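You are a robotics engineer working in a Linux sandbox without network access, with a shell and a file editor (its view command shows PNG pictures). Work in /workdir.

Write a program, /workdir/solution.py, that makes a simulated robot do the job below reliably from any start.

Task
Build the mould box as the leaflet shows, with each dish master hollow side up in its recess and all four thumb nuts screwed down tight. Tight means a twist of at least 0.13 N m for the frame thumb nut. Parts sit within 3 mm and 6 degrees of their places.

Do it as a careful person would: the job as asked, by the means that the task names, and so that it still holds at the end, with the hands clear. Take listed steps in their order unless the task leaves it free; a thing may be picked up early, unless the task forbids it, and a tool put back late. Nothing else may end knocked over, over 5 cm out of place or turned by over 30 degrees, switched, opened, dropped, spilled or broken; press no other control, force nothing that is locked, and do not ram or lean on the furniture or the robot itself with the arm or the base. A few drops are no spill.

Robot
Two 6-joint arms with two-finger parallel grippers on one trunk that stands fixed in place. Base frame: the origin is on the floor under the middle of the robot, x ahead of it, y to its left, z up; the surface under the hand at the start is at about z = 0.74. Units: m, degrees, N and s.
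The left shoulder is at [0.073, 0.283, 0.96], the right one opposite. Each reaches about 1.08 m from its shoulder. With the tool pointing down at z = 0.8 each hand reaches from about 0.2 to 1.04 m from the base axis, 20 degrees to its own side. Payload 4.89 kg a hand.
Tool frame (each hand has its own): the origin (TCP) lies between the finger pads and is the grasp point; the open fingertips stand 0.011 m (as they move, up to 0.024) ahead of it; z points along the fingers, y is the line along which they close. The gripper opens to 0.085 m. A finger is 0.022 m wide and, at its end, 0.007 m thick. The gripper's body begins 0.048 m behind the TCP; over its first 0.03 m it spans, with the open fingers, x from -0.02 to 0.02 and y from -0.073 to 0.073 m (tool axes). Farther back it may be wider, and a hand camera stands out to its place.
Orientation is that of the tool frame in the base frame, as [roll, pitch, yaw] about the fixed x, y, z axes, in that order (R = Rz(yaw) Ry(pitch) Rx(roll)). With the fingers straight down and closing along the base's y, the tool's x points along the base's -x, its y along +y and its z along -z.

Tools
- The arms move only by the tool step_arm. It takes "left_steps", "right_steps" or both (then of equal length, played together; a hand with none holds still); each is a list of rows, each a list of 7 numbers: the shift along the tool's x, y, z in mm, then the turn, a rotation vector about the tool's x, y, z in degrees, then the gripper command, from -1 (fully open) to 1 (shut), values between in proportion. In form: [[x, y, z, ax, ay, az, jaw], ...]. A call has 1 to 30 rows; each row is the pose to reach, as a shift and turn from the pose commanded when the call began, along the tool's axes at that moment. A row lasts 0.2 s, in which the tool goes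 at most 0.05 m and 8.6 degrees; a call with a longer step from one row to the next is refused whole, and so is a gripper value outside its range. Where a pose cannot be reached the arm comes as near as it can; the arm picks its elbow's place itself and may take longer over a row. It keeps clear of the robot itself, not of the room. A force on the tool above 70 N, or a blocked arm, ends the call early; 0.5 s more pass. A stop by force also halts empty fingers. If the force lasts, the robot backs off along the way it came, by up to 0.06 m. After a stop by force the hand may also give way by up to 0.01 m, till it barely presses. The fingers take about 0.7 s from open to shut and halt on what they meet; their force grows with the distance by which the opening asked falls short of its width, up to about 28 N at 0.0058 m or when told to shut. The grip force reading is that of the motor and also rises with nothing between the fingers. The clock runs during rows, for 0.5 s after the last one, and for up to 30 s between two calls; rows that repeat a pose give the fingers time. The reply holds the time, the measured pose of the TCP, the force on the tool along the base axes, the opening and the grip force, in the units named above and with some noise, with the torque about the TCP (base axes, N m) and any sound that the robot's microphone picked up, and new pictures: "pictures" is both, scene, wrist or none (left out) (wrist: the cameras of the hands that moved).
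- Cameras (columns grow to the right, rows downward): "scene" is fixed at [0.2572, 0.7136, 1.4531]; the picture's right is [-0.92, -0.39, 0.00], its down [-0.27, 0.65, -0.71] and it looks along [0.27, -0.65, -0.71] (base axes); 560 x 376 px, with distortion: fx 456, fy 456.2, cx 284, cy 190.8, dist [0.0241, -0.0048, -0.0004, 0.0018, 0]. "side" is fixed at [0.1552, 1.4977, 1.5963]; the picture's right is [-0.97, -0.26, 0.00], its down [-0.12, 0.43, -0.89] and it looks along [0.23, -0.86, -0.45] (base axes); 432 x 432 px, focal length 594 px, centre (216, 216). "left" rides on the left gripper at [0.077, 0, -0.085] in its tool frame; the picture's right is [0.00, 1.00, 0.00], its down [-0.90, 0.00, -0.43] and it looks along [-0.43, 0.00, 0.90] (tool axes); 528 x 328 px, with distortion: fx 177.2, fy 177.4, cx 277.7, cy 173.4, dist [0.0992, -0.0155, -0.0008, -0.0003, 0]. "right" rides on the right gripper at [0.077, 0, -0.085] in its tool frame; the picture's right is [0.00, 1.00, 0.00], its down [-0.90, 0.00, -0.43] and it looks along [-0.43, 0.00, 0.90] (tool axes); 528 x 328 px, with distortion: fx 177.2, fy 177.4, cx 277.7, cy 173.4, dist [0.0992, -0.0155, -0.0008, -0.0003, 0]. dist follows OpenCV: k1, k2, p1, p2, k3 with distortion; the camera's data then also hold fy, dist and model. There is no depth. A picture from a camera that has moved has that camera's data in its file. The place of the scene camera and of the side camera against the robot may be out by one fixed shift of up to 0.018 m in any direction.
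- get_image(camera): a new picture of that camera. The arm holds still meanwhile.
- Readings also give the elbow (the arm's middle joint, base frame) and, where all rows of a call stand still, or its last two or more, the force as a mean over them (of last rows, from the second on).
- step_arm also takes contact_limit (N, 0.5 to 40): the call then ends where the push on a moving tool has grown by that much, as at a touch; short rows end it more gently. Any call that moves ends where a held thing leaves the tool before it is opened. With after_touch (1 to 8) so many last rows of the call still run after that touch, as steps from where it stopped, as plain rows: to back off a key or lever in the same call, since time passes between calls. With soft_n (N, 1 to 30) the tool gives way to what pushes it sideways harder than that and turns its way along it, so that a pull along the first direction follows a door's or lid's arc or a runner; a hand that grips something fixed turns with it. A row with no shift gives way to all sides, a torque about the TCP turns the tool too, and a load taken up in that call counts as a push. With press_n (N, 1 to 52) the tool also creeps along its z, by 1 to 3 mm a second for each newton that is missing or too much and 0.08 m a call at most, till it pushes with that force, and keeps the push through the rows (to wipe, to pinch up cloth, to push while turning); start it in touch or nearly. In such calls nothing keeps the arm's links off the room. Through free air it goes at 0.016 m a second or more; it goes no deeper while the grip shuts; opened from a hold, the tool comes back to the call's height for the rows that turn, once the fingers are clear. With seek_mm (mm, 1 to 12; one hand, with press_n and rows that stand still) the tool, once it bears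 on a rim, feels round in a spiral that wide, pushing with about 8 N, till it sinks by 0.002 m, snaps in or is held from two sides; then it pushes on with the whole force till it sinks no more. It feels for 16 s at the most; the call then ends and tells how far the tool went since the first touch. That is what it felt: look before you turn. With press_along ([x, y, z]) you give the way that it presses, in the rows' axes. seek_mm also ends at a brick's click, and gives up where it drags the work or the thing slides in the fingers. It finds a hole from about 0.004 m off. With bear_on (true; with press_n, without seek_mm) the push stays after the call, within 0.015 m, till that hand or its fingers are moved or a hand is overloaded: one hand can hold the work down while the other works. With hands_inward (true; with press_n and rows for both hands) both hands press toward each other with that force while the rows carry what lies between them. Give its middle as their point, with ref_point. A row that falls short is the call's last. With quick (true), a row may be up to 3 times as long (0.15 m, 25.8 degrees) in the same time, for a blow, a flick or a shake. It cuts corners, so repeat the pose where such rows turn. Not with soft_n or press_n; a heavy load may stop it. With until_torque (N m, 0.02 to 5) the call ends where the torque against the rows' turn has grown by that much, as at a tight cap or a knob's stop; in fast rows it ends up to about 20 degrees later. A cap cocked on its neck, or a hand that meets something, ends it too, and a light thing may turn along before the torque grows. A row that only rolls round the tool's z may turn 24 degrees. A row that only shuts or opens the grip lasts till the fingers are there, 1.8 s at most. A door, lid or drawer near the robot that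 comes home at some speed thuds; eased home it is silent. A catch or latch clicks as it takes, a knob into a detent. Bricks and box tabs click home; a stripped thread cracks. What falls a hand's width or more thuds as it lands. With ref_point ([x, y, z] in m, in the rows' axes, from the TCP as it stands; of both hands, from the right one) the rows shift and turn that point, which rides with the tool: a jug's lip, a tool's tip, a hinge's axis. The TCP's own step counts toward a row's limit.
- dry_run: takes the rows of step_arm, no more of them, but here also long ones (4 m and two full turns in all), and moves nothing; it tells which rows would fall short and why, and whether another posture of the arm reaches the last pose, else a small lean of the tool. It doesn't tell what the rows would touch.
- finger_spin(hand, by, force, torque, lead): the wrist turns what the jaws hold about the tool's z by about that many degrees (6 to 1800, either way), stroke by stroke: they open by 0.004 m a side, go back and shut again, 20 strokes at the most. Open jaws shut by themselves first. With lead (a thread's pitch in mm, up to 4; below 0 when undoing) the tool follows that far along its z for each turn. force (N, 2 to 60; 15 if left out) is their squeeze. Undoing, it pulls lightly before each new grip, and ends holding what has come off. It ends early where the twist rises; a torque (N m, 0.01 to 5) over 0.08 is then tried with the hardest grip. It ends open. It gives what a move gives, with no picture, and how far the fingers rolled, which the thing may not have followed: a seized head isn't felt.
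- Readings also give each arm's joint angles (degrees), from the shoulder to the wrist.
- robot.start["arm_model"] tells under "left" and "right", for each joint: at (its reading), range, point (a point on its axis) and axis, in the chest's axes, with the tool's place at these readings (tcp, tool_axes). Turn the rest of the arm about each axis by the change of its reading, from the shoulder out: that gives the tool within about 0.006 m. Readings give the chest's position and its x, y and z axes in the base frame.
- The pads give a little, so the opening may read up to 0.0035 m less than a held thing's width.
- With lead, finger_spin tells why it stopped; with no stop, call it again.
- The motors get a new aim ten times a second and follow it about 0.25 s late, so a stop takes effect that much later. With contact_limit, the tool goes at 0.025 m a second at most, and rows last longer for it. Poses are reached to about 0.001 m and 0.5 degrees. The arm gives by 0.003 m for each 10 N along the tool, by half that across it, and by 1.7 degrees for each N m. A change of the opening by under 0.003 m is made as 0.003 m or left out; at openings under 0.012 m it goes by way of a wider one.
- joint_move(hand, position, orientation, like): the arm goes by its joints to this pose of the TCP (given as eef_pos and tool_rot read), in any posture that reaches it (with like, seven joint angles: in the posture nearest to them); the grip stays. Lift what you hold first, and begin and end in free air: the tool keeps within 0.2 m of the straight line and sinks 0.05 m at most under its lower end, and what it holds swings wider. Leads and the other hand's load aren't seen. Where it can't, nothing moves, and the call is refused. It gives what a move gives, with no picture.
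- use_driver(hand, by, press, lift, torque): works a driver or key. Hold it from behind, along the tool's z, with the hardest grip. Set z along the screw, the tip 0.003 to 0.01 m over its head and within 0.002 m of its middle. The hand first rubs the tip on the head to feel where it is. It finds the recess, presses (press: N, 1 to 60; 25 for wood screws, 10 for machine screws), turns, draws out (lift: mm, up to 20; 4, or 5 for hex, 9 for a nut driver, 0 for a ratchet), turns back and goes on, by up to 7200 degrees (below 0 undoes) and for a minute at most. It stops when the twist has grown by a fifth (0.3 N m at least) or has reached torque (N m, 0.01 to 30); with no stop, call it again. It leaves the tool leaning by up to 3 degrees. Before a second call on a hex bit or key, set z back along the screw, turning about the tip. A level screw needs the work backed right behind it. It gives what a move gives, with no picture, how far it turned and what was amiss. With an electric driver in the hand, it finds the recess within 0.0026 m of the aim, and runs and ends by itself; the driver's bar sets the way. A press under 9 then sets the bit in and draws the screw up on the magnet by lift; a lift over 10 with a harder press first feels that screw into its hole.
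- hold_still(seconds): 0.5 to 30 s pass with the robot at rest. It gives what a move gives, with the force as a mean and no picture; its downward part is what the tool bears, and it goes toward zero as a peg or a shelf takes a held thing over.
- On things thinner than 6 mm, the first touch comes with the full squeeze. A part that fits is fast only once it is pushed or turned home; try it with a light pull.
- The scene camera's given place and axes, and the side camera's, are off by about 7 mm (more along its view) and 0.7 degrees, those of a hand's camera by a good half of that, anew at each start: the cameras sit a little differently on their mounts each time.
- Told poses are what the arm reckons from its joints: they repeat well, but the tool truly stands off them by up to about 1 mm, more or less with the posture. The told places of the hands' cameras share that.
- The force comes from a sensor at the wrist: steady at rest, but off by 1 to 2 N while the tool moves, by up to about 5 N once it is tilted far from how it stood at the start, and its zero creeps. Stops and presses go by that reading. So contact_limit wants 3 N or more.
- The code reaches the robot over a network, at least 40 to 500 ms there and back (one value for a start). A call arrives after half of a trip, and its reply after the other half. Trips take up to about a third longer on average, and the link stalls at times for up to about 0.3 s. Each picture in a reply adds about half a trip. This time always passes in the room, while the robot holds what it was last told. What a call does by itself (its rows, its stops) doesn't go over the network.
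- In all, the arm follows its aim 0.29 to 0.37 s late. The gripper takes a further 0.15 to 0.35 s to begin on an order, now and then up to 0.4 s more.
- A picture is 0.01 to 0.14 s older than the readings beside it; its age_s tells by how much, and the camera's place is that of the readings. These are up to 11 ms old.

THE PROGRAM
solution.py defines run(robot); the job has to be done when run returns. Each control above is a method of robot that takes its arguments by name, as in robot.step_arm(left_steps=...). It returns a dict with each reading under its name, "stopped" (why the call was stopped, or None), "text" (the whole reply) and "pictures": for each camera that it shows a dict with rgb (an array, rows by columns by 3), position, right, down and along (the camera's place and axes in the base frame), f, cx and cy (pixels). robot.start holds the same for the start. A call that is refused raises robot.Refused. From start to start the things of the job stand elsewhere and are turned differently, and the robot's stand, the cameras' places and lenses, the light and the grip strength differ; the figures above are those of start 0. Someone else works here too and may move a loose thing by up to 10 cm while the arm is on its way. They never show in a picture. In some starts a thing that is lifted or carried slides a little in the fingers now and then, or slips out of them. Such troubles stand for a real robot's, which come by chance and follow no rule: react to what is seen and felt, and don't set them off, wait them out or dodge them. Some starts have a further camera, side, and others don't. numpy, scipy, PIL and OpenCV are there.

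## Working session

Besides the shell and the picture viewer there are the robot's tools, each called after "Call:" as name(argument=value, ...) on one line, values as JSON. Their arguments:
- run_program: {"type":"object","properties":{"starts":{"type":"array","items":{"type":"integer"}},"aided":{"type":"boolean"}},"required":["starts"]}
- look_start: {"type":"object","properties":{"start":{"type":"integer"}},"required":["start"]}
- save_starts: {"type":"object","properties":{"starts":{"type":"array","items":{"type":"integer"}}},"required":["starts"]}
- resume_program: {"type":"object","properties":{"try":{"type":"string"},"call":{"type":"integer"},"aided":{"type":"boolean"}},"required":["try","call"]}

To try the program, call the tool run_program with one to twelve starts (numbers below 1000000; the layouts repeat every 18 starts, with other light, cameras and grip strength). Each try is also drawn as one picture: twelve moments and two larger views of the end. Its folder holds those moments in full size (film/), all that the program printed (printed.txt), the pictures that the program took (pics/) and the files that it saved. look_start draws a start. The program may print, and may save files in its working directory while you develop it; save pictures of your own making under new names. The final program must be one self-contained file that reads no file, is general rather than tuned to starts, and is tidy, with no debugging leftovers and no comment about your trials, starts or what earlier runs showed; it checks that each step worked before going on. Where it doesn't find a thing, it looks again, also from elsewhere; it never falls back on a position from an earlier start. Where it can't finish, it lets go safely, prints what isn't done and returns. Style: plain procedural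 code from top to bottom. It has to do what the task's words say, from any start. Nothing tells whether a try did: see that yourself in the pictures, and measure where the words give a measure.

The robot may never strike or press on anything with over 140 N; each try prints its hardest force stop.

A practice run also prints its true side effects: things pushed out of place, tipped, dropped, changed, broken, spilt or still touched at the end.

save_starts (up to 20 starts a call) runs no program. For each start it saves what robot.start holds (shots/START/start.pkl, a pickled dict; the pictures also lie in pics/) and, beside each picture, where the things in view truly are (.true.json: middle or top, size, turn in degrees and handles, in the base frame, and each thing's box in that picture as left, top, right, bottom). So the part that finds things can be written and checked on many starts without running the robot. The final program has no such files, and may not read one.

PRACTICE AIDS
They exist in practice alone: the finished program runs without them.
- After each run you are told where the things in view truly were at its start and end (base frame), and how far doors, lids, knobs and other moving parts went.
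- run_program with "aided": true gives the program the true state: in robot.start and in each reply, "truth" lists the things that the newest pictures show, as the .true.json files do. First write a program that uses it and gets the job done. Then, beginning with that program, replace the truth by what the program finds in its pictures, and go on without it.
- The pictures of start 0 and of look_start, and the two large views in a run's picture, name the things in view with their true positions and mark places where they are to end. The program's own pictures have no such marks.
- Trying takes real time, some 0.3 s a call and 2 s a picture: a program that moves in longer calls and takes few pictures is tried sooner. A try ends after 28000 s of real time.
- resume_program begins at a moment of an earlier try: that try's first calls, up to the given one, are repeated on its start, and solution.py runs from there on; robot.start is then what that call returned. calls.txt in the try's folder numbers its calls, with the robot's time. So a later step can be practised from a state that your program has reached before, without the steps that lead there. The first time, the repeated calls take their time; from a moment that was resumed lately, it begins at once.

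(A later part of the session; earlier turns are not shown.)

```bash
cd /workdir && cat src/00_head.py src/10_geometry.py src/20_shapes.py src/30_motion.py
```

```text
"""Builds the mould box as its leaflet shows: dishes, dividers, corner posts, walls, top frame, thumb nuts."""
import heapq
from functools import cache
from itertools import permutations, product
from types import SimpleNamespace

import cv2
import numpy as np
from scipy import ndimage
from scipy.spatial import ConvexHull, cKDTree
from scipy.spatial.transform import Rotation

HANDS = ("left", "right")
UP = np.array([0.0, 0.0, 1.0])
TOOL_DOWN = np.diag([-1.0, 1.0, -1.0])
OPEN = 85.0
TABLE = 740.0
MAT = TABLE + 9
BASE_TOP = MAT + 22
ABOVE_ALL = BASE_TOP + 88
NEAREST = 340.0
LEVEL = (8, 8, 0.3, 0.05, 0.05, 2)

world = SimpleNamespace()


class Trouble(Exception):
    """A step has not worked."""


# ---------------------------------------------------------------- poses (4 x 4 matrices, millimetres, degrees)

def unit(v):
    v = np.asarray(v, float)
    return v / np.maximum(np.linalg.norm(v, axis=-1, keepdims=True), 1e-12)


def make_pose(place=(0, 0, 0), axes=None):
    pose = np.eye(4)
    pose[:3, 3] = place
    if axes is not None:
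        pose[:3, :3] = axes
    return pose


def spin(vector):
    return Rotation.from_rotvec(vector, degrees=True).as_matrix()


def spin_of(axes):
    return Rotation.from_matrix(axes[:3, :3]).as_rotvec(degrees=True)


def flat(x=0, y=0, z=0, yaw=0):
    return make_pose((x, y, z), spin((0, 0, yaw)))


def inverse(pose):
    return make_pose(-pose[:3, :3].T @ pose[:3, 3], pose[:3, :3].T)


def carry(pose, points):
    return np.asarray(points, float) @ pose[:3, :3].T + pose[:3, 3]


def nudged(pose, change):
    """Shifts a pose and turns it about its own origin, both along the room's axes."""
    return make_pose(pose[:3, 3] + change[:3], spin(change[3:]) @ pose[:3, :3])


def shifted(pose, shift):
    return make_pose(pose[:3, 3] + shift, pose[:3, :3])


def raised(pose, height):
    return shifted(pose, (0, 0, height))


def difference(pose, other):
    """The change that takes other to pose."""
    return np.r_[pose[:3, 3] - other[:3, 3], spin_of(pose[:3, :3] @ other[:3, :3].T)]


def yaw_of(pose):
    return np.degrees(np.arctan2(pose[1, 0] - pose[0, 1], pose[0, 0] + pose[1, 1]))


def tilt_of(pose):
    return np.degrees(np.arccos(np.clip(pose[2, 2], -1, 1)))


def wrap(angle, period=360):
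    return (angle + period / 2) % period - period / 2


# ---------------------------------------------------------------- shapes
# An edge row holds a point, the edge's direction, the normals of its two faces, and 1 where it is only an outline.

def polygon(sides, inradius, x=0, y=0):
    angle = 2 * np.pi * (np.arange(sides) + 0.5) / sides
    return np.c_[np.cos(angle), np.sin(angle)] * inradius / np.cos(np.pi / sides) + (x, y)


def oblong(half_x, half_y, x=0, y=0):
    return np.array([[1, 1], [-1, 1], [-1, -1], [1, -1]]) * (half_x, half_y) + (x, y)


def at_height(outline, z):
    return np.c_[outline, np.full(len(outline), float(z))]


def edge(start, end, normal, other_normal, pitch, outline_only=0):
    count = max(1, int(round(np.linalg.norm(end - start) / pitch)))
    points = start + (end - start) * ((np.arange(count) + 0.5) / count)[:, None]
    return np.c_[points, np.tile(np.r_[unit(end - start), normal, other_normal, outline_only], (count, 1))]


def side_normals(outline):
    along = unit(np.roll(outline, -1, 0) - outline)
    return np.c_[along[:, 1], -along[:, 0], np.zeros(len(outline))]


def ring(outline, z, normals, other_normals, pitch):
    corners = at_height(outline, z)
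    normals, other_normals = np.broadcast_to(normals, corners.shape), np.broadcast_to(other_normals, corners.shape)
    return np.vstack([edge(a, b, n, m, pitch) for a, b, n, m in zip(corners, np.roll(corners, -1, 0), normals, other_normals)])


def prism_edges(outline, low, high, pitch):
    out, smooth = side_normals(outline), int(len(outline) >= 24)
    uprights = [edge(a, b, n, m, pitch, smooth)
                for a, b, n, m in zip(at_height(outline, low), at_height(outline, high), out, np.roll(out, 1, 0))]
    return np.vstack([ring(outline, high, UP, out, pitch), ring(outline, low, -UP, out, pitch)] + uprights)


def pit_edges(outline, top, depth, pitch):
    inward = -side_normals(outline)
    return np.vstack([ring(outline, top, UP, UP, pitch), ring(outline, top - depth, inward, inward, pitch)])


def moved_edges(pose, edges):
    turned = [edges[:, k:k + 3] @ pose[:3, :3].T for k in (3, 6, 9)]
    return np.column_stack([carry(pose, edges[:, :3])] + turned + [edges[:, 12]])


def solid(corners):
    """A convex body, as its bounding planes."""
    planes = ConvexHull(corners).equations
    return planes[np.unique(planes.round(4), axis=0, return_index=True)[1]]


def prism_corners(outline, low, high):
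    return np.vstack([at_height(outline, low), at_height(outline, high)])


def prism_solid(outline, low, high):
    return solid(prism_corners(outline, low, high))


def moved_solids(pose, solids, grow=0.0):
    back = inverse(pose)
    return [planes @ back - (0, 0, 0, grow) for planes in solids]


def hidden(points, eye, solids):
    """Which of the points lie behind one of the solids, as seen from the eye."""
    covered, sight = np.zeros(len(points), bool), eye - points
    for planes in solids:
        gap, rate = points @ planes[:, :3].T + planes[:, 3], sight @ planes[:, :3].T
        meet = -gap / np.where(abs(rate) < 1e-9, 1e-9, rate)
        enter = np.where(rate < -1e-9, meet, 0).max(1).clip(0)
        leave = np.where(rate >= -1e-9, meet, 1).min(1).clip(None, 1)
        covered |= enter < leave
    return covered


def clearance(points, solids):
    """How far the nearest of the points stays outside the solids; below zero it is inside."""
    if not len(points) or not solids:
        return 99.0
    return min((points @ planes[:, :3].T + planes[:, 3]).max(1).min() for planes in solids)


# ---------------------------------------------------------------- the parts of the kit

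def make_shape(edges, solids, corners, sides, colour=None, hollow=False):
    return SimpleNamespace(edges=edges, solids=solids, corners=corners, sides=sides, colour=colour, hollow=hollow)


def dish_shape(sides, inradius, colour):
    outline = polygon(sides, inradius)
    edges = np.vstack([prism_edges(polygon(sides, inradius - 0.15), -12, 12, 1.5), ring(polygon(sides, inradius - 5), 12, UP, UP, 1.5)])
    return make_shape(edges, [prism_solid(outline, -12, 12)], prism_corners(outline[::1 + sides // 24], -12, 12), sides, colour, True)


def post_shape():
    side = np.array([[12.85, -3.4], [8.1, -3.4], [8.1, 3.4], [12.85, 3.4], [12.85, 12.85]])
    outline = np.vstack([side @ spin((0, 0, turn))[:2, :2].T for turn in (0, 90, 180, 270)])
    bore = polygon(16, 3.3)
    edges = np.vstack([prism_edges(outline, -26.8, 26.8, 1.5), ring(bore, 27, UP, UP, 1.5), ring(bore, -27, -UP, -UP, 1.5)])
    bars = [oblong(8, 8)] + [oblong(4.7, 4.7, 8.15 * x, 8.15 * y) for x, y in CORNERS]
    return make_shape(edges, [prism_solid(bar, -26.8, 26.8) for bar in bars], prism_corners(oblong(13, 13), -27, 27), 4, "blue")


def panel_shape(profile, pieces, colour=None):
    """An upright plate 6 mm thick, along its own x."""
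    stand = make_pose(axes=spin((90, 0, 0)))
    edges = moved_edges(stand, prism_edges(np.array(profile, float), -3, 3, 2.0))
    solids = moved_solids(stand, [prism_solid(piece, -3, 3) for piece in pieces])
    return make_shape(edges, solids, carry(stand, prism_corners(np.array(profile, float), -3, 3)), 2, colour)


def divider_shape(tab, notch_on_top, colour):
    feet = [[(x - 10, -17), (x - 10, -23), (x + 10, -23), (x + 10, -17)] for x in (-tab, tab)]
    lower_notch = [] if notch_on_top else [(-3.7, -17), (-3.7, 3), (3.7, 3), (3.7, -17)]
    upper_notch = [(3.7, 23), (3.7, 3), (-3.7, 3), (-3.7, 23)] if notch_on_top else []
    profile = [(-80, -17)] + feet[0] + lower_notch + feet[1] + [(80, -17), (80, 23)] + upper_notch + [(-80, 23)]
    pieces = [oblong(38.2, 20, x, 3) for x in (-41.8, 41.8)] + [oblong(80, 10, 0, -7 if notch_on_top else 13)]
    return panel_shape(profile, pieces + [oblong(10, 4, x, -19) for x in (-tab, tab)], colour)


def frame_shape():
    holes = [ring(polygon(16, 3.8, STUD * x, STUD * y), 4, UP, UP, 1.5) for x, y in CORNERS]
    edges = np.vstack([prism_edges(oblong(100, 100), -4, 4, 2.0), pit_edges(oblong(76, 76), 4, 8, 2.0)] + holes)
    rails = [oblong(100, 12, 0, 88), oblong(100, 12, 0, -88), oblong(12, 100, 88, 0), oblong(12, 100, -88, 0)]
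    return make_shape(edges, [prism_solid(rail, -4, 4) for rail in rails], prism_corners(oblong(100, 100), -4, 4), 4)


def nut_shape():
    """Its edges are rounded, so only its outline and its bore show sharply."""
    outline, bore = polygon(32, 10.6), polygon(16, 3.25)
    rounded = prism_edges(outline, -4.7, 6, 1.5)
    rounded[:, 12] = 1
    corners = np.vstack([prism_corners(1.02 * outline[::2], -5, 5), prism_corners(0.9 * outline[1::4], -6, 6)])
    return make_shape(np.vstack([rounded, ring(bore, 6.2, UP, UP, 1.5)]), [prism_solid(outline, -4.7, 6)], corners, 32, "brass")


def board_shape(half_x, half_y, thickness):
    """The origin is in the middle of its top."""
    outline = oblong(half_x, half_y)
    return make_shape(prism_edges(outline, -thickness, 0, 4.0), [prism_solid(outline, -thickness, 0)], prism_corners(outline, -thickness, 0), 2)


def rack_shape():
    rack, ends = board_shape(147, 93.5, 15), np.r_[-147, np.add.outer(SLOTS, (-4, 4)).ravel(), 147]
    rack.solids = [prism_solid(oblong((b - a) / 2, 93.5, (a + b) / 2), -15, 0) for a, b in ends.reshape(-1, 2)]
    rack.edges = np.vstack([rack.edges] + [pit_edges(oblong(4, 84, x), 0, SLOT_DEPTH, 4.0) for x in SLOTS])
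    return rack


def base_shape():
    """The origin is in the middle of the plate's top."""
    recesses = [polygon(48, 24.3, -40, 40), polygon(6, 23.3, 40, 40), polygon(4, 21.3, -40, -40), polygon(3, 15.3, 46.5, -42)]
    slots = [oblong(11, 4, x, 0) for x in (-50, 50)] + [oblong(4, 11, 0, y) for y in (-35, 35)]
    pockets = [oblong(14, 14, STUD * x, STUD * y) for x, y in CORNERS]
    edges = np.vstack([prism_edges(oblong(108, 108), -14, 0, 2.0)] + [pit_edges(pit, 0, depth, 2.0) for pits, depth in ((recesses, 5), (slots, 6), (pockets, 4)) for pit in pits])
    rods = [prism_edges(polygon(24, 2.9, STUD * x, STUD * y), 0, STUD_TOP, 2.0) for x, y in CORNERS]
    studs = [prism_solid(polygon(6, 2.6, STUD * x, STUD * y), 0, STUD_TOP) for x, y in CORNERS]
    return make_shape(np.vstack([edges] + [rod[rod[:, 12] > 0] for rod in rods]), [prism_solid(oblong(108, 108), -22, -6.5)] + studs, prism_corners(oblong(108, 108), -22, 0), 1)


CORNERS = ((1, 1), (-1, 1), (-1, -1), (1, -1))
STUD, STUD_TOP = 85.0, 64.0
SLOTS, SLOT_DEPTH = np.arange(-130, 131, 52), 14.0
SHAPES = {
    "mat": board_shape(170, 400, 9),
    "rack": rack_shape(),
    "block": board_shape(12, 12, 12),
    "base": base_shape(),
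    "round dish": dish_shape(48, 23, "red"),
    "hexagonal dish": dish_shape(6, 22, "yellow"),
    "square dish": dish_shape(4, 20, "green"),
    "triangular dish": dish_shape(3, 14, "purple"),
    "orange divider": divider_shape(50, True, "orange"),
    "teal divider": divider_shape(35, False, "teal"),
    "post": post_shape(),
    "wall": panel_shape(oblong(76.5, 25), [oblong(76.5, 25)]),
    "frame": frame_shape(),
    "nut": nut_shape(),
}


def fingertip(opening):
    """How far the fingertips stand ahead of the grasp point; they swing forward as they close."""
    return np.sqrt(57.5 ** 2 - (opening / 2 - 5.5) ** 2) - 33.2


def gripper_pieces(opening):
    """The corners of the gripper's convex pieces in its tool frame; the last three are its body, wrist and camera."""
    inner, tip = opening / 2, fingertip(opening)
    pad = [(11, inner + y, tip - z) for y in (0, 7.5) for z in (0, 38)]
    back = [(9.5, inner + y, tip - z) for y in (7, 13.5) for z in (5.5, 40)]
    links = [(14.5, inner + y, tip - z) for y, z in ((1, 37), (13, 37), (31, 44), (34, 52))]
    links += [(20, 70, -66), (20, 70, -88), (20, 7, -88)]
    pieces = [np.array([(x * a, y * side, z) for x, y, z in piece for a in (1, -1)])
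              for piece in (pad, back, links) for side in (1, -1)]
    blocks = ((oblong(18, 22), -90, -48), (polygon(8, 38), -200, -70), (polygon(8, 55), -330, -170), (oblong(32, 28, 68), -120, -72))
    return pieces + [prism_corners(*block) for block in blocks]


@cache
def gripper_solids(opening):
    return [solid(corners) for corners in gripper_pieces(opening)]


# ---------------------------------------------------------------- moving the arms

def command(control, **arguments):
    try:
        reply = getattr(world.robot, control)(**arguments)
    except world.robot.Refused as refusal:
        raise Trouble(f"the robot refuses: {refusal}") from refusal
    world.now.update(reply)
    return reply


def tool(hand):
    axes = Rotation.from_euler("xyz", world.now[hand + "_tool_rot"], degrees=True).as_matrix()
    return make_pose(1000 * np.array(world.now[hand + "_eef_pos"]), axes)


def opening_of(hand):
    return 1000 * world.now[hand + "_gripper_width"]


def force_on(hand):
    return np.array(world.now[hand + "_ft_force"])


def pointing_down(place, heading=0, lean=0):
    """A tool pose; at heading 0 the camera is on the robot's side, and a lean below 0 turns its view toward the robot."""
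    return make_pose(place, spin((0, 0, heading)) @ spin((0, -lean, 0)) @ TOOL_DOWN)


def heading_of(pose):
    return yaw_of(pose[:3, :3] @ TOOL_DOWN)


def lean_of(pose):
    return 180 - tilt_of(pose)


def backed(pose, distance):
    return shifted(pose, -distance * pose[:3, 2])


def rows_along(start, stops, pace, turn_pace):
    """Poses from start through the stops, a row apart. The wrist never turns through its back side."""
    poses = []
    for stop in stops:
        turn = heading_of(stop) - heading_of(start)
        swing = difference(stop, make_pose(start[:3, 3], spin((0, 0, turn)) @ start[:3, :3]))
        count = max(1, int(np.ceil(max(np.linalg.norm(swing[:3]) / pace, (abs(turn) + np.linalg.norm(swing[3:])) / turn_pace))))
        for part in np.arange(1, count + 1) / count:
            axes = spin((0, 0, turn * (part - 1))) @ spin(swing[3:] * part) @ spin((0, 0, turn)) @ start[:3, :3]
            poses.append(make_pose(start[:3, 3] + swing[:3] * part, axes))
        start = stop
    return poses


def as_rows(hand, poses):
    back, jaw = inverse(world.aim[hand]), 1 - 2 * world.opening[hand] / OPEN
    return [[float(value) for value in np.r_[(back @ pose)[:3, 3], spin_of(back @ pose), jaw]] for pose in poses]


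def move(hand, *stops, pace=45, turn_pace=8.2, opening=None, rest=0, **options):
    """Takes the tool through the stops. Tells whether it went all the way."""
    if opening is not None:
        world.opening[hand] = float(np.clip(opening, 0, OPEN))
    poses = rows_along(world.aim[hand], stops or [world.aim[hand]], pace, turn_pace)
    poses += poses[-1:] * rest
    while poses:
        batch, poses = poses[:24], poses[24:]
        reply = command("step_arm", **{hand + "_steps": as_rows(hand, batch)}, **options)
        miss = difference(tool(hand), batch[-1])
        short = reply["stopped"] or np.linalg.norm(miss[:3]) > 6
        world.aim[hand] = tool(hand) if short else nudged(batch[-1], 0.2 * miss * (np.linalg.norm(force_on(hand)) < 3))
        if hand in world.holding and opening_of(hand) < world.holding[hand].grasp.width - 4:
            world.lost_at = tool(hand)[:3, 3]
            raise Trouble(f"the {world.holding.pop(hand).kind} has slipped out of the fingers")
        if short:
            return False
    return True


def overhead(start, goal, load=()):
    """The stops on a way up, across above everything on the table, and down to the goal. Load: corners in the tool frame."""
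    corners = np.vstack([*gripper_pieces(20), *gripper_pieces(OPEN), *load])
    hang = max(pose[2, 3] - carry(pose, corners)[:, 2].min() for pose in (start, goal))
    level = max(ABOVE_ALL + hang, min(start[2, 3], goal[2, 3]))
    return [raised(pose, level - pose[2, 3]) for pose in (start, start, goal, goal) if pose[2, 3] < level - 1] + [goal]


def travel(hand, goal):
    load = [carry(plan.held, plan.shape.corners) for holder, plan in world.holding.items() if holder == hand]
    return move(hand, *overhead(world.aim[hand], goal, load), pace=35 if load else 45, rest=1)


def felt_by(hand):
    """The force and the torque (N mm) on the tool at rest."""
    command("hold_still", seconds=0.5)
    return np.r_[force_on(hand), 1000 * np.array(world.now[hand + "_torque"])]


def steer(hand, *goals, **options):
    """A short, fine move: it makes up for what the tool stands off its aim now."""
    offset = difference(world.aim[hand], tool(hand))
    return move(hand, *(nudged(goal, offset) for goal in goals), **options)


def in_reach(hand, stops):
    rows = as_rows(hand, rows_along(world.aim[hand], stops, 400, 60))
    return "fall short" not in world.robot.dry_run(**{hand + "_steps": rows[:30]})["text"]
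```

```bash
cd /workdir && cat src/40_vision.py src/50_find.py src/55_colour.py
```

```text
# ---------------------------------------------------------------- pictures

def make_view(hand, picture):
    lens = np.array([[picture["f"], 0, picture["cx"]], [0, picture.get("fy", picture["f"]), picture["cy"]], [0, 0, 1]])
    rgb = np.float32(picture["rgb"])
    return SimpleNamespace(hand=hand, tool=tool(hand), opening=opening_of(hand), rgb=rgb, hsv=balanced(rgb), masks={},
                           lens=lens, bend=np.array(picture.get("dist", np.zeros(5)), float))


def look(hand):
    return make_view(hand, command("get_image", camera=hand)["pictures"][hand])


def told_mount(hand, picture):
    left, _, right = np.linalg.svd(np.column_stack([picture["right"], picture["down"], picture["along"]]))
    return inverse(tool(hand)) @ make_pose(1000 * np.array(picture["position"]), left @ right)


def camera_of(view):
    return view.tool @ world.mount[view.hand]


def project(view, points):
    local = carry(inverse(camera_of(view)), points)
    slope = local[..., :2] / np.maximum(local[..., 2:], 1.0)
    slope /= np.maximum(np.linalg.norm(slope, axis=-1, keepdims=True) / 2.2, 1)
    x, y, square = slope[..., 0], slope[..., 1], (slope ** 2).sum(-1)
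    k1, k2, p1, p2, k3 = view.bend
    gain = 1 + square * (k1 + square * (k2 + square * k3))
    u = x * gain + 2 * p1 * x * y + p2 * (square + 2 * x * x)
    v = y * gain + 2 * p2 * x * y + p1 * (square + 2 * y * y)
    return np.stack([view.lens[0, 0] * u + view.lens[0, 2], view.lens[1, 1] * v + view.lens[1, 2]], -1)


def at_level(view, pixels, z):
    """Where the lines of sight through the pixels meet a level plane."""
    slope = cv2.undistortPointsIter(np.reshape(pixels, (-1, 1, 2)).astype(float), view.lens, view.bend, None, None, (3, 20, 1e-6))
    camera = camera_of(view)
    sight = np.c_[slope[:, 0], np.ones(len(slope))] @ camera[:3, :3].T
    return camera[:3, 3] + sight * ((z - camera[2, 3]) / np.minimum(sight[:, 2:], -1e-3))


def in_picture(view, pixels, border=4):
    return ((pixels > border) & (pixels < np.array(view.rgb.shape[1::-1]) - 1 - border)).all(-1)


def sample(image, pixels, how=cv2.INTER_LINEAR):
    pixels = np.float32(pixels)
    return cv2.remap(image, pixels[..., 0], pixels[..., 1], how, borderMode=cv2.BORDER_REPLICATE)


# ---------------------------------------------------------------- fitting a shape to the edges in pictures

MOUNT_SLACK = (6, 6, 6, 0.5, 0.5, 0.5)
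EDGE_TRUST = 0.7


def visible_edges(view, shape, pose, others):
    """The shape's edge points in view: their numbers, pixels, directions across, and whether they stand alone."""
    edges, eye = moved_edges(pose, shape.edges), camera_of(view)[:3, 3]
    sight = eye - edges[:, :3]
    front, other_front = ((sight * edges[:, k:k + 3]).sum(1) > 0 for k in (6, 9))
    pixels = project(view, edges[:, :3])
    index = np.flatnonzero(np.where(edges[:, 12] > 0, front ^ other_front, front | other_front) & in_picture(view, pixels))
    screens = moved_solids(pose, shape.solids, -0.2) + moved_solids(view.tool, gripper_solids(round(view.opening))[:8], world.doubt[view.hand])
    index = index[~hidden(edges[index, :3], eye, screens + list(others))]
    pixels = pixels[index]
    across = unit(project(view, edges[index, :3] + 0.1 * edges[index, 3:6]) - pixels)[:, ::-1] * (1, -1)
    alone = np.ones(len(index), bool)
    pairs = cKDTree(pixels).query_pairs(3.0, output_type="ndarray")
    for one, other in (pairs.T, pairs.T[::-1]):
        alone[one[abs(((pixels[other] - pixels[one]) * across[one]).sum(1)) > 0.9]] = False
    return index, pixels, across, alone


def match_edges(view, shape, pose, reach, others=()):
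    """For each edge point in view, the nearest clear edge of the picture within reach (pixels)."""
    index, pixels, across, alone = visible_edges(view, shape, pose, others)
    offset, strength = np.zeros(len(index)), np.zeros(len(index))
    if len(index):
        steps = np.arange(-reach - 1.5, reach + 1.6, 0.5)
        line = pixels[:, None] + across[:, None] * steps[:, None]
        profile = sum(sample(view.rgb, line + side * across[:, None, ::-1] * (1, -1), cv2.INTER_CUBIC) for side in (-1, 0, 1)) / 3
        slope = 2 * np.linalg.norm(ndimage.gaussian_filter1d(profile, 1.1, axis=1, order=1), axis=2)
        before, middle, after = slope[:, :-2], slope[:, 1:-1], slope[:, 2:]
        merit = np.sqrt(middle) * np.exp(-(steps[1:-1] / reach) ** 2) * (middle > before) * (middle >= after) * (abs(steps[1:-1]) <= reach)
        pick = np.arange(len(index)), merit.argmax(1)
        bend = np.minimum(before[pick] - 2 * middle[pick] + after[pick], -1e-6)
        offset = steps[1:-1][pick[1]] + (0.25 * (before[pick] - after[pick]) / bend).clip(-0.25, 0.25)
        strength = ((middle[pick] - 2.5) / 8).clip(0, 1) * (merit[pick] > 0)
    return SimpleNamespace(view=view, index=index, points=shape.edges[index, :3], pixels=pixels + across * offset[:, None],
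                           across=across, offset=offset, strength=strength, weight=strength * np.where(alone, 1, 0.08))


def solve_pose(matches, pose, guess, slack, scale, mount_guess=None):
    """Brings the matched points onto their edges. Slack tells how far the pose may lie from the guess, axis by axis.
    With a guess for the camera's mount, that is corrected as well."""
    size = 6 if mount_guess is None else 12
    for _ in range(3):
        firm = 1 / np.r_[slack, MOUNT_SLACK][:size] ** 2
        hand = matches[0].view.hand
        lead = difference(guess, pose) if size == 6 else np.r_[difference(guess, pose), difference(mount_guess, world.mount[hand])]
        normal, pull = np.diag(firm), firm * lead
        for match in matches:
            points = carry(pose, match.points)
            pixels = project(match.view, points)
            miss = ((match.pixels - pixels) * match.across).sum(1)
            gain = np.stack([((project(match.view, points + 0.1 * axis) - pixels) * match.across).sum(1) for axis in np.eye(3)], 1) / 0.1
            rows = np.c_[gain, np.radians(np.cross(points - pose[:3, 3], gain))]
            if size == 12:
                axes, eye = match.view.tool[:3, :3], camera_of(match.view)[:3, 3]
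                rows = np.c_[rows, -gain @ axes, -np.radians(np.cross(points - eye, gain)) @ axes]
            weight = match.weight / (1 + (miss / scale) ** 2) * EDGE_TRUST
            normal, pull = normal + rows.T @ (rows * weight[:, None]), pull + rows.T @ (miss * weight)
        change = np.linalg.solve(normal, pull)
        pose = nudged(pose, change[:6])
        if size == 12:
            world.mount[hand] = nudged(world.mount[hand], change[6:])
    return pose


def hits(match):
    return match.strength.clip(0, 0.5) * 2 * np.exp(-match.offset ** 2 / 1.5)


def support(matches):
    """The share of the edge points in view that lie on an edge of the picture."""
    return sum(hits(match).sum() for match in matches) / (sum(len(match.index) for match in matches) + 10)


def agreement(view, shape, pose, others=()):
    """Like support, but the edges across the picture count as much as those along it."""
    match = match_edges(view, shape, pose, 2, others)
    return np.mean([(hits(match) * share).sum() / (share.sum() + 1) for share in (match.across ** 2).T])


def fit(views, shape, guess, slack, reaches=(5, 3, 2, 1.5), others=()):
    """The pose of a shape near the guess that fits the views best, and its support."""
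    pose = guess
    for reach in reaches:
        pose = solve_pose([match_edges(view, shape, pose, reach, others) for view in views], pose, guess, slack, reach / 3)
    return pose, support([match_edges(view, shape, pose, 2, others) for view in views])


def best_fit(views, shape, guesses, slack, reaches=(5, 3, 2, 1.5), others=()):
    return max((fit(views, shape, guess, slack, reaches, others) for guess in guesses), key=lambda pair: pair[1])


# ---------------------------------------------------------------- finding the base and the frame

def edge_directions(rgb, faint=0.03):
    """For each pixel the direction of the edge there, as a doubled angle; it fades out where the edge is faint."""
    down, right = np.gradient(np.log(cv2.GaussianBlur(rgb, (0, 0), 0.7) + 20), axis=(0, 1))
    return np.dstack([(right ** 2 - down ** 2).mean(2), 2 * (right * down).mean(2)]) / ((right ** 2 + down ** 2).mean(2, keepdims=True) + faint ** 2)


def edge_map(views, z, low, high, cell):
    """The views' edge directions laid on a level plane."""
    x, y = np.meshgrid(np.arange(low[0], high[0], cell), np.arange(low[1], high[1], cell))
    points = np.dstack([x, y, np.full(x.shape, z)])
    total, weights = np.zeros(x.shape + (2,)), np.zeros(x.shape)
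    for view in views:
        pixels = project(view, points)
        clear = in_picture(view, pixels) & (sample(gripper_mask(view), pixels) == 0)
        weight = clear / np.linalg.norm(points - camera_of(view)[:3, 3], axis=2) ** 4
        total += edge_directions(sample(view.rgb, pixels)) * weight[..., None]
        weights += weight
    return cv2.GaussianBlur(np.float32(total / np.maximum(weights, 1e-15)[..., None]), (0, 0), 1.0)


def covered_by(view, bodies, margin):
    """255 where one of the convex bodies, given by their corners, is in the picture, or within a margin of it."""
    mask = np.zeros(view.rgb.shape[:2], np.uint8)
    for corners in bodies:
        points = np.vstack([a + (corners - a) * part for a in corners for part in (0, 0.25, 0.5)])
        cv2.fillConvexPoly(mask, cv2.convexHull(np.int32(project(view, points).round())), 255)
    return cv2.dilate(mask, cv2.getStructuringElement(cv2.MORPH_ELLIPSE, (2 * margin + 1,) * 2))


def gripper_mask(view):
    """255 where the gripper may be in the picture."""
    pieces = [carry(view.tool, corners) for corners in gripper_pieces(view.opening)[:7]]
    return covered_by(view, pieces, int(3 * world.doubt[view.hand]))


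def flat_candidates(views, shape, z, low, high, yaws):
    """For each yaw, the place in the area at which the shape's top edges match best: (merit, pose), the best first."""
    reach = 80
    cell = max(2.0, np.linalg.norm(shape.corners[:, :2], axis=1).max() / (reach - 1))
    field = edge_map(views, z, np.subtract(low, reach * cell), np.add(high, reach * cell + 1), cell)
    level = shape.corners[:, 2].max()
    top = shape.edges[(abs(shape.edges[:, 2] - level) < 0.01) & (abs(shape.edges[:, 5]) < 0.5)]
    found = []
    for yaw in yaws:
        edges = moved_edges(flat(yaw=yaw), top)
        angle = 2 * np.arctan2(edges[:, 3], -edges[:, 4])
        stencil = np.zeros((2 * reach + 1, 2 * reach + 1, 2), np.float32)
        cells = np.round(edges[:, :2] / cell).astype(int) + reach
        np.add.at(stencil, (cells[:, 1], cells[:, 0]), np.c_[np.cos(angle), np.sin(angle)] / len(top))
        _, merit, _, place = cv2.minMaxLoc(cv2.matchTemplate(field, stencil, cv2.TM_CCORR))
        found.append((merit, flat(low[0] + place[0] * cell, low[1] + place[1] * cell, z - level, yaw)))
    return sorted(found, key=lambda pair: -pair[0])


def find_flat(views, shape, z, slack, others=(), low=(250, -600), high=(900, 600)):
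    """The pose of a level thing whose top is at a known height, somewhere in an area, and its support."""
    yaws = np.arange(-90, 90, 1.5) if shape.sides == 2 else np.arange(-45, 45, 1.5)
    starts = [pose for _, pose in flat_candidates(views, shape, z, low, high, yaws)[:2]]
    turns = (0, 90, 180, 270) if shape.sides == 1 else (0,)
    return best_fit(views, shape, [pose @ flat(yaw=turn) for pose in starts for turn in turns], slack, (7, 5, 3, 2, 1.5), others)


def calibrate(views, base):
    """Finds how a hand's camera really sits on its mount, from views of the base all round. Gives the base's pose."""
    hand, shape = views[0].hand, SHAPES["base"]
    told, matches = world.mount[hand], []
    for view in views:
        yaws = yaw_of(base) + np.arange(-3, 3.1, 1.5)
        rough = flat_candidates([view], shape, base[2, 3], base[:2, 3] - 36, base[:2, 3] + 36, yaws)[0][1]
        pose, backing = fit([view], shape, rough, (5, 5, 10, 2, 2, 3), (8, 5, 3, 2))
        if backing > 0.3:
            matches.append(match_edges(view, shape, pose, 2))
    if len(matches) < 3:
        raise Trouble("the base is not seen well enough")
    guess, slack = flat(*base[:2, 3], BASE_TOP, yaw_of(base)), (30, 30, 2, 2, 2, 5)
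    for scale in (20, 4, 1):
        base = solve_pose(matches, base, guess, slack, scale, told)
    world.doubt[hand] = 2.0
    for reach in (3, 2, 1.5):
        base = solve_pose([match_edges(view, shape, base, reach) for view in views], base, guess, slack, reach / 3, told)
    return base


# ---------------------------------------------------------------- finding the coloured parts

COLOURS = {"red": (-14, 11, 0.30), "orange": (15, 31, 0.45), "brass": (31, 66, 0.36), "yellow": (35, 66, 0.36),
           "green": (95, 150, 0.22), "teal": (158, 198, 0.24), "blue": (206, 240, 0.33), "purple": (250, 295, 0.19)}
COMPASS = polygon(16, 1)
OVER = make_pose(axes=spin((180, 0, 0)))


def balanced(rgb):
    """Hue, saturation and brightness, with the camera's colour cast taken out."""
    smooth = cv2.GaussianBlur(rgb, (0, 0), 0.7)
    gain = np.ones(3, np.float32)
    for limit in (0.25, 0.12):
        hsv = cv2.cvtColor(smooth * gain, cv2.COLOR_RGB2HSV)
        grey = smooth[(hsv[..., 1] < limit) & (hsv[..., 2] > 70) & (hsv[..., 2] < 245)].sum(0) + 1
        gain = np.float32(grey.mean() / grey)
    return cv2.cvtColor(smooth * gain, cv2.COLOR_RGB2HSV)


def colour_mask(view, colour):
    if colour not in view.masks:
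        low, high, pure = COLOURS[colour]
        hue, saturation, brightness = np.moveaxis(view.hsv, 2, 0)
        mask = np.uint8(((hue - low) % 360 < high - low) & (saturation > pure) & (saturation * brightness > 11))
        view.masks[colour] = np.uint8(ndimage.binary_fill_holes(cv2.morphologyEx(mask, cv2.MORPH_CLOSE, np.ones((3, 3)))))
    return view.masks[colour]


def outline_field(view, colour):
    """For each pixel its distance outside the colour's patches, and whether the view is free there."""
    mask = colour_mask(view, colour)
    outside, inside = (cv2.distanceTransform(side, cv2.DIST_L2, 5) for side in (1 - mask, mask))
    distance = cv2.GaussianBlur(np.where(mask, 1 - inside, outside).clip(-99, 99), (0, 0), 0.8)
    return distance, np.float32(gripper_mask(view) == 0)


def fit_outlines(views, shape, places, axes, level, scales=(12, 8, 8, 6, 4, 4, 3, 2, 2, 1.5, 1.5)):
    """Moves many trial poses at once till the shape's outline lies on that of its colour. Gives each one's cost and pose."""
    fields = [outline_field(view, shape.colour) for view in views]
    for scale in scales:
        corners = places[:, None] + shape.corners @ axes.transpose(0, 2, 1)
        normal, pull, cost = np.diag([0.1, 0.1, 1e6, 1e6, 1e6, 0.01] if level else [0.1] * 3 + [0.01] * 3), 0, 0
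        for view, (distance, free) in zip(views, fields):
            rim = np.take_along_axis(corners, (project(view, corners) @ COMPASS.T).argmax(1)[..., None], 1)
            sides = np.roll(rim, 1, 1) - rim
            rim, length = np.hstack([rim + 0.2 * sides, rim + 0.8 * sides]), np.tile(np.linalg.norm(sides, axis=2), 2)
            pixels, part = project(view, rim), length / length.sum(1, keepdims=True) / len(views)
            miss, seen = sample(distance, pixels), sample(free, pixels) * in_picture(view, pixels)
            gain = np.stack([sample(distance, project(view, rim + 0.5 * axis)) - miss for axis in np.eye(3)], -1) / 0.5
            rows = np.concatenate([gain, np.radians(np.cross(rim - places[:, None], gain))], -1)
            loose = np.where(miss > 0, 2.5, 1) * scale
            weighted = (rows * (50 * part * seen / (1 + (miss / loose) ** 2))[..., None]).transpose(0, 2, 1)
            normal, pull = normal + weighted @ rows, pull - weighted @ miss[..., None]
            cost = cost + (part * (seen * loose ** 2 * np.log1p((miss / loose) ** 2) + 1 - seen)).sum(1)
        change = np.linalg.solve(normal, pull)[..., 0].clip(-12, 12)
        places, axes = places + change[:, :3], spin(change[:, 3:]) @ axes
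    return cost, [make_pose(*pair) for pair in zip(places, axes)]


def trial_poses(shape, seed, level):
    """Places and axes about the seed: upright on the table or the mat, or else leaning or on the side."""
    yaws, shifts = np.arange(0, 360 / shape.sides, 20.0), np.r_[[[0, 0, 0]], at_height(polygon(6, 9), 0)]
    if level:
        places = [np.r_[seed[:2], z - shape.corners[:, 2].min()] + shift for z in (TABLE, MAT) for shift in shifts]
        return np.repeat(places, len(yaws), 0), np.array([spin((0, 0, yaw)) for _ in places for yaw in yaws])
    leans = [(20, way) for way in range(0, 360, 90)] + [(lean, way) for lean in (55, 90) for way in range(0, 360, 30)]
    axes = np.array([spin((0, 0, way)) @ spin((0, lean, 0)) @ spin((0, 0, yaw - way * (lean < 45))) for lean, way in leans for yaw in yaws])
    return seed + np.resize(0.7 * shifts, (len(axes), 3)), axes


def gap_between(shape, pose, other):
    """How far apart two poses of a shape are, where its symmetry counts for nothing."""
    return cKDTree(carry(pose, shape.corners)).query(carry(other, shape.corners))[0].max()


def hollow_side_up(views, shape, pose):
    """The pose, or the same turned over: a dish as its inner rim shows, anything else with its z upward."""
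    both = sorted((pose, pose @ OVER), key=tilt_of)
    rims = [[match_edges(view, shape, way, 2) for view in views] for way in both]
    merits = [(support(matches) - 0.4) * sum(len(match.index) for match in matches) for matches in rims]
    return both[int(shape.hollow and merits[1] > merits[0])]


def settled(views, shape, pose, others=()):
    """Fits the pose anew as one that rests on the table or the mat, and level if it nearly is."""
    slack = np.array([3, 3, 3, 8, 8, 8.0])
    upright = pose[:3, abs(pose[2, :3]).argmax()]
    tilt = np.cross(upright * np.sign(upright[2]), UP)
    if np.linalg.norm(tilt) * np.ptp(carry(pose, shape.corners)[:, :2], axis=0).max() < 0.72 * (MAT - TABLE):
        pose, slack[3:5] = nudged(pose, np.r_[0, 0, 0, np.degrees(tilt)]), 0.2
    for level in (TABLE, MAT):
        gap = level - carry(pose, shape.corners)[:, 2].min()
        if abs(gap) < 3.5:
            pose, slack[2] = raised(pose, gap), 0.3
    return fit(views, shape, pose, slack, (2, 1.5), others)


def best_outlines(views, shape, seed, level, count):
    """So many different poses whose outlines match best."""
    costs, poses = fit_outlines(views, shape, *trial_poses(shape, seed, level), level)
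    best = []
    for number in np.argsort(costs):
        if len(best) < count and costs[number] < 2.5 * costs.min() + 0.5 and all(gap_between(shape, poses[number], old) > 3 for old in best):
            best.append(poses[number])
    return best


def find_coloured(views, shape, seed, others=()):
    """The pose of a coloured part near the seed, and a mark for how well its edges and its outline match."""
    level = [fit(views, shape, pose, (3, 3, 0.3, 0.2, 0.2, 10), (3, 2), others)[0] for pose in best_outlines(views, shape, seed, True, 3)]
    tipped = [nudged(level[0], np.r_[0, 0, MAT + 9 - level[0][2, 3], lean, 0]) for lean in polygon(8, 16)] if shape.hollow else []
    free = [fit(views, shape, pose, (3, 3, 3, 10, 10, 10), (4, 3, 2), others)[0] for pose in tipped + best_outlines(views, shape, seed, False, 5)]
    poses, backing = map(np.array, zip(*(settled(views, shape, hollow_side_up(views, shape, pose), others) for pose in level + free)))
    costs = fit_outlines(views, shape, poses[:, :3, 3], poses[:, :3, :3], False, [1.5])[0]
    afloat = np.array([abs(carry(pose, shape.corners)[:, 2].min() - np.array([TABLE, MAT])).min() > 2 for pose in poses])
    marks = backing - 0.05 * costs - 0.1 * afloat + 0.04 * (abs(poses[:, 2, 2]) > 0.999)
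    return poses[marks.argmax()], marks.max()
```

```bash
cd /workdir && cat src/60_things.py src/62_fallen.py src/65_survey.py
```

```text
# ---------------------------------------------------------------- keeping track of the things on the table

SMALL_PARTS = ("round dish", "hexagonal dish", "square dish", "triangular dish", "post", "nut")
PANELS = ("orange divider", "teal divider", "wall")


def add_thing(kind, pose):
    """A thing that has been built in has a seat: its pose on the base."""
    world.things.append(SimpleNamespace(kind=kind, shape=SHAPES[kind], pose=pose, seat=None))
    return world.things[-1]


def forget(thing):
    world.things = [other for other in world.things if other is not thing]


def lose(thing):
    forget(thing)
    world.lost_at = thing.pose[:3, 3]


def things_of(kind):
    return [thing for thing in world.things if thing.kind == kind]


def missing(kind):
    wanted = 4 if kind in ("post", "wall", "nut") else 1
    return len(things_of(kind)) + sum(plan.kind == kind for plan in world.holding.values()) < wanted


def same_looking(kind):
    """The turns that leave a part as it was."""
    turns = [flat(yaw=yaw) for yaw in np.arange(0, 360, max(360 / SHAPES[kind].sides, 30))]
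    return turns + [turn @ OVER for turn in turns if kind in ("post", "nut", "wall", "frame")]


def neighbours(place, radius, but=None):
    return [thing for thing in world.things if thing is not but
            and np.linalg.norm(thing.pose[:2, 3] - place[:2]) < radius + np.linalg.norm(thing.shape.corners[:, :2], axis=1).max()]


def screens_at(place, but=None, radius=70):
    """The solids that may hide something at this place."""
    return [planes for thing in neighbours(place, radius, but) if thing.kind != "mat"
            for planes in moved_solids(thing.pose, thing.shape.solids, -0.5)]


def leaflet():
    """The solid that holds the leaflet on its stand behind the mat."""
    return solid(carry(world.mat.pose, [(x + back, y, z) for x, z in ((215, -9), (275, 250)) for back in (0, 300) for y in (-330, 480)]))


def clear_views(views, place, others=()):
    """The views that show a place, the nearest first."""
    def shows(view):
        pixel = project(view, place[None])
        return (in_picture(view, pixel, 12)[0] and not sample(gripper_mask(view), pixel[None])[0, 0]
                and not hidden(place[None], camera_of(view)[:3, 3], others)[0])
    return sorted(filter(shows, views), key=lambda view: np.linalg.norm(camera_of(view)[:3, 3] - place))


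def colour_share(view, thing):
    """How much of the thing's place in the picture has its colour; None where too little of it can be seen."""
    points = carry(thing.pose, 0.8 * thing.shape.edges[::3, :3])
    pixels = project(view, points)
    seen = in_picture(view, pixels) & (sample(gripper_mask(view), pixels[None])[0] == 0)
    seen &= ~hidden(points, camera_of(view)[:3, 3], screens_at(thing.pose[:3, 3], thing))
    return sample(colour_mask(view, thing.shape.colour), pixels[None, seen]).mean() if seen.mean() > 0.5 else None


def stray_patches(view, kind):
    """The places of the patches that have this kind's colour and about its size, and that no known thing accounts for."""
    shape, eye = SHAPES[kind], camera_of(view)[:3, 3]
    known = [carry(thing.pose, thing.shape.corners) for thing in world.things if thing.shape.colour or thing.kind in ("rack", "block")]
    free = (covered_by(view, known, 3) | gripper_mask(view)) == 0
    count, _, boxes, middles = cv2.connectedComponentsWithStats(colour_mask(view, shape.colour) & free)
    size, patches = np.ptp(shape.corners, axis=0), []
    for area, middle in zip(boxes[1:, 4], middles[1:]):
        place = at_level(view, middle, MAT + size[2] / 2 - 3)[0]
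        on_mat, distance = carry(inverse(world.mat.pose), place), np.linalg.norm(place - eye)
        share = area * (distance / view.lens[0, 0]) ** 2 * (unit(place - eye) @ camera_of(view)[:3, 2]) ** 3 / size[:2].prod()
        if 0.3 < share < (2 if kind == "nut" else 6) and -225 < on_mat[0] < 230 and abs(on_mat[1]) < 560 and distance < 450:
            patches.append((distance, place))
    return patches


def stands_free(shape, pose, others):
    return clearance(carry(pose, 0.6 * shape.corners), others) > 0


def notice(views, but=None):
    """Drops the small parts that the views no longer show, and adds those that they newly show."""
    for thing in world.things:
        if thing.kind in SMALL_PARTS and thing.seat is None and thing is not but:
            near = [view for view in views[-1:] if np.linalg.norm(camera_of(view)[:3, 3] - thing.pose[:3, 3]) < 330]
            if any(share is not None and share < 0.25 for share in (colour_share(view, thing) for view in near)):
                forget(thing)
    for kind in SMALL_PARTS:
        tried = []
        while missing(kind) and len(tried) < 12:
            patches = sorted((patch for view in views for patch in stray_patches(view, kind)), key=lambda patch: patch[0])
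            seeds = [place for _, place in patches if all(np.linalg.norm(place - old) > 5 for old in tried)]
            if not seeds:
                break
            tried.append(seeds[0])
            others = screens_at(seeds[0])
            shown = clear_views(views, seeds[0], others)[:4]
            if len(shown) > 1:
                pose, mark = find_coloured(shown, SHAPES[kind], seeds[0], others)
                if mark > 0.35 and stands_free(SHAPES[kind], pose, others):
                    add_thing(kind, pose)


def find_panels(views):
    """The dividers and walls that stand in the slots of the rack."""
    for slot in SLOTS:
        marks = []
        for kind in PANELS:
            shape = SHAPES[kind]
            pose = world.rack.pose @ flat(slot, 0, -SLOT_DEPTH - shape.corners[:, 2].min(), 90)
            shown, others = clear_views(views, pose[:3, 3] + 20 * UP)[:4], screens_at(pose[:3, 3])
            guesses = [pose @ flat(0, shift) for shift in (-4, 0, 4)]
            pose, backing = best_fit(shown, shape, guesses, (2, 2, 0.3, 0.5, 0.5, 0.5), (3, 2, 1.5), others)
            thing = SimpleNamespace(shape=shape, pose=pose)
            share = np.mean([colour_share(view, thing) or 0 for view in shown]) if shape.colour else 0.3
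            marks.append((share, backing, kind, pose))
        _, backing, kind, pose = max(marks, key=lambda mark: mark[0])
        if backing > 0.3:
            add_thing(kind, pose)


# ---------------------------------------------------------------- finding a panel or the frame wherever it has fallen

def tone_mask(view, kind):
    """Where a view has the colour of this kind; the walls are light, the frame is dark."""
    if SHAPES[kind].colour:
        return colour_mask(view, SHAPES[kind].colour)
    brightness = view.hsv[..., 2] / np.percentile(view.hsv[..., 2], 90)
    return np.uint8((view.hsv[..., 1] < 0.25) & (brightness > 0.68 if kind == "wall" else brightness < 0.5))


def straight_edges(view):
    """The lines of sight to both ends of each long straight edge that borders on the tone."""
    plain, tone = (cv2.undistort(np.uint8(image), view.lens, view.bend) for image in (view.rgb, cv2.dilate(view.tone, np.ones((5, 5)))))
    ends = np.vstack([cv2.createLineSegmentDetector().detect(channel)[0].reshape(-1, 2, 2) for channel in cv2.split(plain)[::2]])
    borders = sample(tone, np.linspace(ends[:, 0], ends[:, 1], 9)).mean(0) > 0.6
    ends = ends[borders & (np.linalg.norm(ends[:, 0] - ends[:, 1], axis=1) > 20)]
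    return np.dstack([ends, np.ones(ends.shape[:2])]) @ np.linalg.inv(view.lens).T @ camera_of(view)[:3, :3].T


def within(edges, depth):
    """Points that lie this deep in a body, behind its edges."""
    return edges[..., :3] - depth * (edges[..., 6:9] + edges[..., 9:12])


def evidence(views, edges):
    """For each set of edge rows, how well the views show edges there, and how much of the tone just within them."""
    lined, toned, count = 0, 0, 0.1 * len(views) * edges.shape[1]
    for view in views:
        pixels, sight = project(view, edges[..., :3]), camera_of(view)[:3, 3] - edges[..., :3]
        along, field = unit(project(view, edges[..., :3] + edges[..., 3:6]) - pixels), sample(view.field, pixels)
        seen = in_picture(view, pixels) & (sample(view.gripper, pixels) == 0)
        seen &= np.maximum((sight * edges[..., 6:9]).sum(2), (sight * edges[..., 9:12]).sum(2)) >= 0
        match = field[..., 0] * (along[..., 1] ** 2 - along[..., 0] ** 2) - 2 * field[..., 1] * along.prod(2)
        lined, count = lined + (match * seen).sum(1), count + seen.sum(1)
        toned = toned + (sample(view.tone, project(view, within(edges, 3))) * seen).sum(1)
    return lined / count, toned / count


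def stray_lines(views):
    """Poses whose x runs along the long straight edges in space that touch no known thing, the clearest first."""
    known = [solid(carry(thing.pose, thing.shape.corners)) for thing in world.things] + [leaflet()]
    lines, sights = [], [(camera_of(view)[:3, 3], straight_edges(view)) for view in views]
    for (eye, rays), (other_eye, other_rays) in permutations(sights, 2):
        planes = np.cross(other_rays[:, 0], other_rays[:, 1])
        ends = eye + rays * ((planes @ (other_eye - eye))[:, None, None] / np.einsum("mk,nek->mne", planes, rays))[..., None]
        span, sight = ends[:, :, 1] - ends[:, :, 0], ends.mean(2) - other_eye
        between = (np.cross(other_rays[:, None, 0], sight) * np.cross(sight, other_rays[:, None, 1])).sum(2) > 0
        about = (abs(carry(inverse(world.mat.pose), ends) - (0, 0, 53)) < (250, 500, 60)).all((2, 3))
        length = np.linalg.norm(span, axis=2)
        lines += [line for line in ends[between & about & (abs(length - 125) < 95) & (abs(span[..., 2]) < 0.7 * length)]
                  if clearance(line.mean(0)[None], known) > 2.5]
    if not lines:
        return []
    lengths, poses = np.linalg.norm(np.diff(lines, axis=1)[:, 0], axis=1), []
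    lined = evidence(views, np.array([edge(*line, 0 * UP, 0 * UP, length / 20) for line, length in zip(lines, lengths)]))[0]
    for a, b in np.array(lines)[np.argsort(-lined * lengths ** 0.3)[:400]]:
        if all(abs(carry(inverse(pose), (a, b))[:, 1:]).max() > 4 for pose in poses):
            along, level = unit(b - a), unit(np.cross(UP, b - a))
            poses.append(make_pose((a + b) / 2, np.column_stack([along, level, np.cross(along, level)])))
    return poses[:24]


def find_fallen(views, kind):
    """The pose of a panel or the frame, however it lies, and a mark. Each stray line is tried as one of its top edges."""
    for view in views:
        view.tone, view.gripper = tone_mask(view, kind), gripper_mask(view)
        view.field = cv2.GaussianBlur(edge_directions(view.rgb, 0.07), (0, 0), 1.5)
    shape, guesses, found = SHAPES[kind], [], [(None, 0)]
    brink, breadth = shape.corners.max(0) * (0, 1, 1), np.ptp(shape.corners[:, 1:], axis=0).max()
    trials = np.array([flat(yaw=yaw) @ make_pose((x, 0, 0), spin((roll, 0, 0))) @ make_pose(-brink)
                       for yaw in (0, 180) for x in range(-60, 61, 6) for roll in np.arange(0, 360, 330 / breadth)])
    rows = shape.edges[::len(shape.edges) // 80]
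    firm = [planes for thing in world.things if thing.kind not in SMALL_PARTS or thing.seat is not None
            for planes in moved_solids(thing.pose, thing.shape.solids, -0.5)] + [leaflet()]
    for line in stray_lines(views):
        poses = line @ trials
        heights = poses[:, 2, :3] @ shape.corners.T + poses[:, 2, 3:]
        poses = poses[(heights.min(1) > TABLE - 5) & (heights.max(1) < TABLE + 135)]
        if len(poses):
            edges = np.array([moved_edges(pose, rows) for pose in poses])
            merits = np.prod(evidence(views, edges), axis=0)
            guesses += [(merits[k], poses[k]) for k in np.argsort(-merits)[:12] if clearance(within(edges[k], 3), firm) > -2][:3]
    for _, guess in sorted(guesses, key=lambda pair: -pair[0])[:15]:
        pose, backing = fit(views, shape, guess, (5, 5, 5, 8, 8, 4), (5, 3, 2, 1.5), screens_at(guess[:3, 3]))
        edges = moved_edges(pose, shape.edges)
        if clearance(within(edges, 3), firm) > -1:
            found.append((pose, backing * evidence(views, edges[None])[1][0] ** 0.5))
            note("fallen", pose, backing, *evidence(views, edges[None]))
    return max(found, key=lambda pair: pair[1])


# ---------------------------------------------------------------- looking round

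SIDE = {"left": 1, "right": -1}


def park(hand):
    if hand not in world.parked:
        travel(hand, pointing_down((400, 430 * SIDE[hand], TABLE + 320)))
        world.parked.add(hand)


def other_than(hand):
    return HANDS[1 - HANDS.index(hand)]


def use(hand):
    """Takes the other hand out of the way."""
    park(other_than(hand))
    world.parked.discard(hand)


def view_from(hand, pose):
    use(hand)
    travel(hand, pose)
    return look(hand)


def aimed_at(hand, target, distance, heading=0, lean=0):
    """The tool pose from which the hand's camera looks at the target."""
    pose = pointing_down((0, 0, 0), heading, lean)
    camera = pose @ world.mount[hand]
    return shifted(pose, target - camera[:3, 3] - distance * camera[:3, 2])


def overview(hand):
    return [view_from(hand, pointing_down((x, 220 * SIDE[hand], TABLE + 250), 0, -5)) for x in (360, 600)]


def views_round_base(hand, base):
    stations = ((0, -15, 270, 30), (-75, -15, 250, 25), (75, -15, 250, 25), (0, 10, 240, -10), (0, -25, 190, 20))
    return [view_from(hand, aimed_at(hand, base[:3, 3] + spin((0, 0, heading)) @ (ahead, 0, 0), distance, heading, lean))
            for heading, lean, distance, ahead in stations]


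def sweep(hand):
    """Close views over this hand's half of the mat."""
    places = carry(world.mat.pose, [(x, SIDE[hand] * y, 165) for x, y in ((-90, 60), (-90, 220), (-90, 380), (110, 360), (110, 190))])
    return [view_from(hand, pointing_down(np.maximum(place, (NEAREST, -900, 0)), 0, -12)) for place in places]


def look_about(place):
    """Looks from four sides at what lies about a place, and books the missing parts that are there."""
    hand, middle = "left" if place[1] > 0 else "right", world.mat.pose[:2, 3]
    x, y = np.maximum(np.minimum(place[:2], middle + (70, 400)), (NEAREST + 40, max(middle[1] - 400, -440)))
    world.opening[hand] = OPEN
    views = [view_from(hand, pointing_down((x + ahead, y - heading / 2, TABLE + 200), heading, lean))
             for heading, ahead, lean in ((-60, -10, -10), (0, -40, -5), (0, 90, -25), (60, -10, -10))]
    note("about", place)
    for kind in filter(missing, PANELS + ("frame",)):
        pose, mark = find_fallen(views, kind)
        note("found", kind, pose, mark)
        if mark > 0.62:
            add_thing(kind, min((pose @ turn for turn in same_looking(kind)), key=tilt_of))
    notice(views)


def search(kind):
    """Looks over the whole mat for a missing part."""
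    for x, y in ((-90, -270), (90, -270), (90, -90), (-90, -90), (-90, 130), (90, 130), (90, 350), (-90, 350), (0, -440)):
        if missing(kind):
            look_about(carry(world.mat.pose, (x, y, 0)))


def survey():
    views = overview("right") + overview("left")
    base, backing = find_flat(views, SHAPES["base"], BASE_TOP, (10, 10, 3, 1, 1, 3))
    if backing < 0.25:
        raise Trouble("the base is not found")
    world.mat, found = add_thing("mat", find_flat(views, SHAPES["mat"], MAT, LEVEL)[0]), []
    for hand in HANDS:
        round_base = views_round_base(hand, base)
        found.append(calibrate(round_base, base))
        views += round_base + sweep(hand)
    world.base = add_thing("base", nudged(found[0], difference(found[1], found[0]) / 2))
    world.mat.pose = find_flat(views, SHAPES["mat"], MAT, LEVEL)[0]
    frame = add_thing("frame", find_flat(views[:4], SHAPES["frame"], MAT + 20, LEVEL)[0])
    for x, y in CORNERS:
        add_thing("block", frame.pose @ flat(STUD * x, STUD * y, -4))
    world.rack = add_thing("rack", world.mat.pose @ flat(0, -285, 15))
    find_panels(views)
    notice(views)
```

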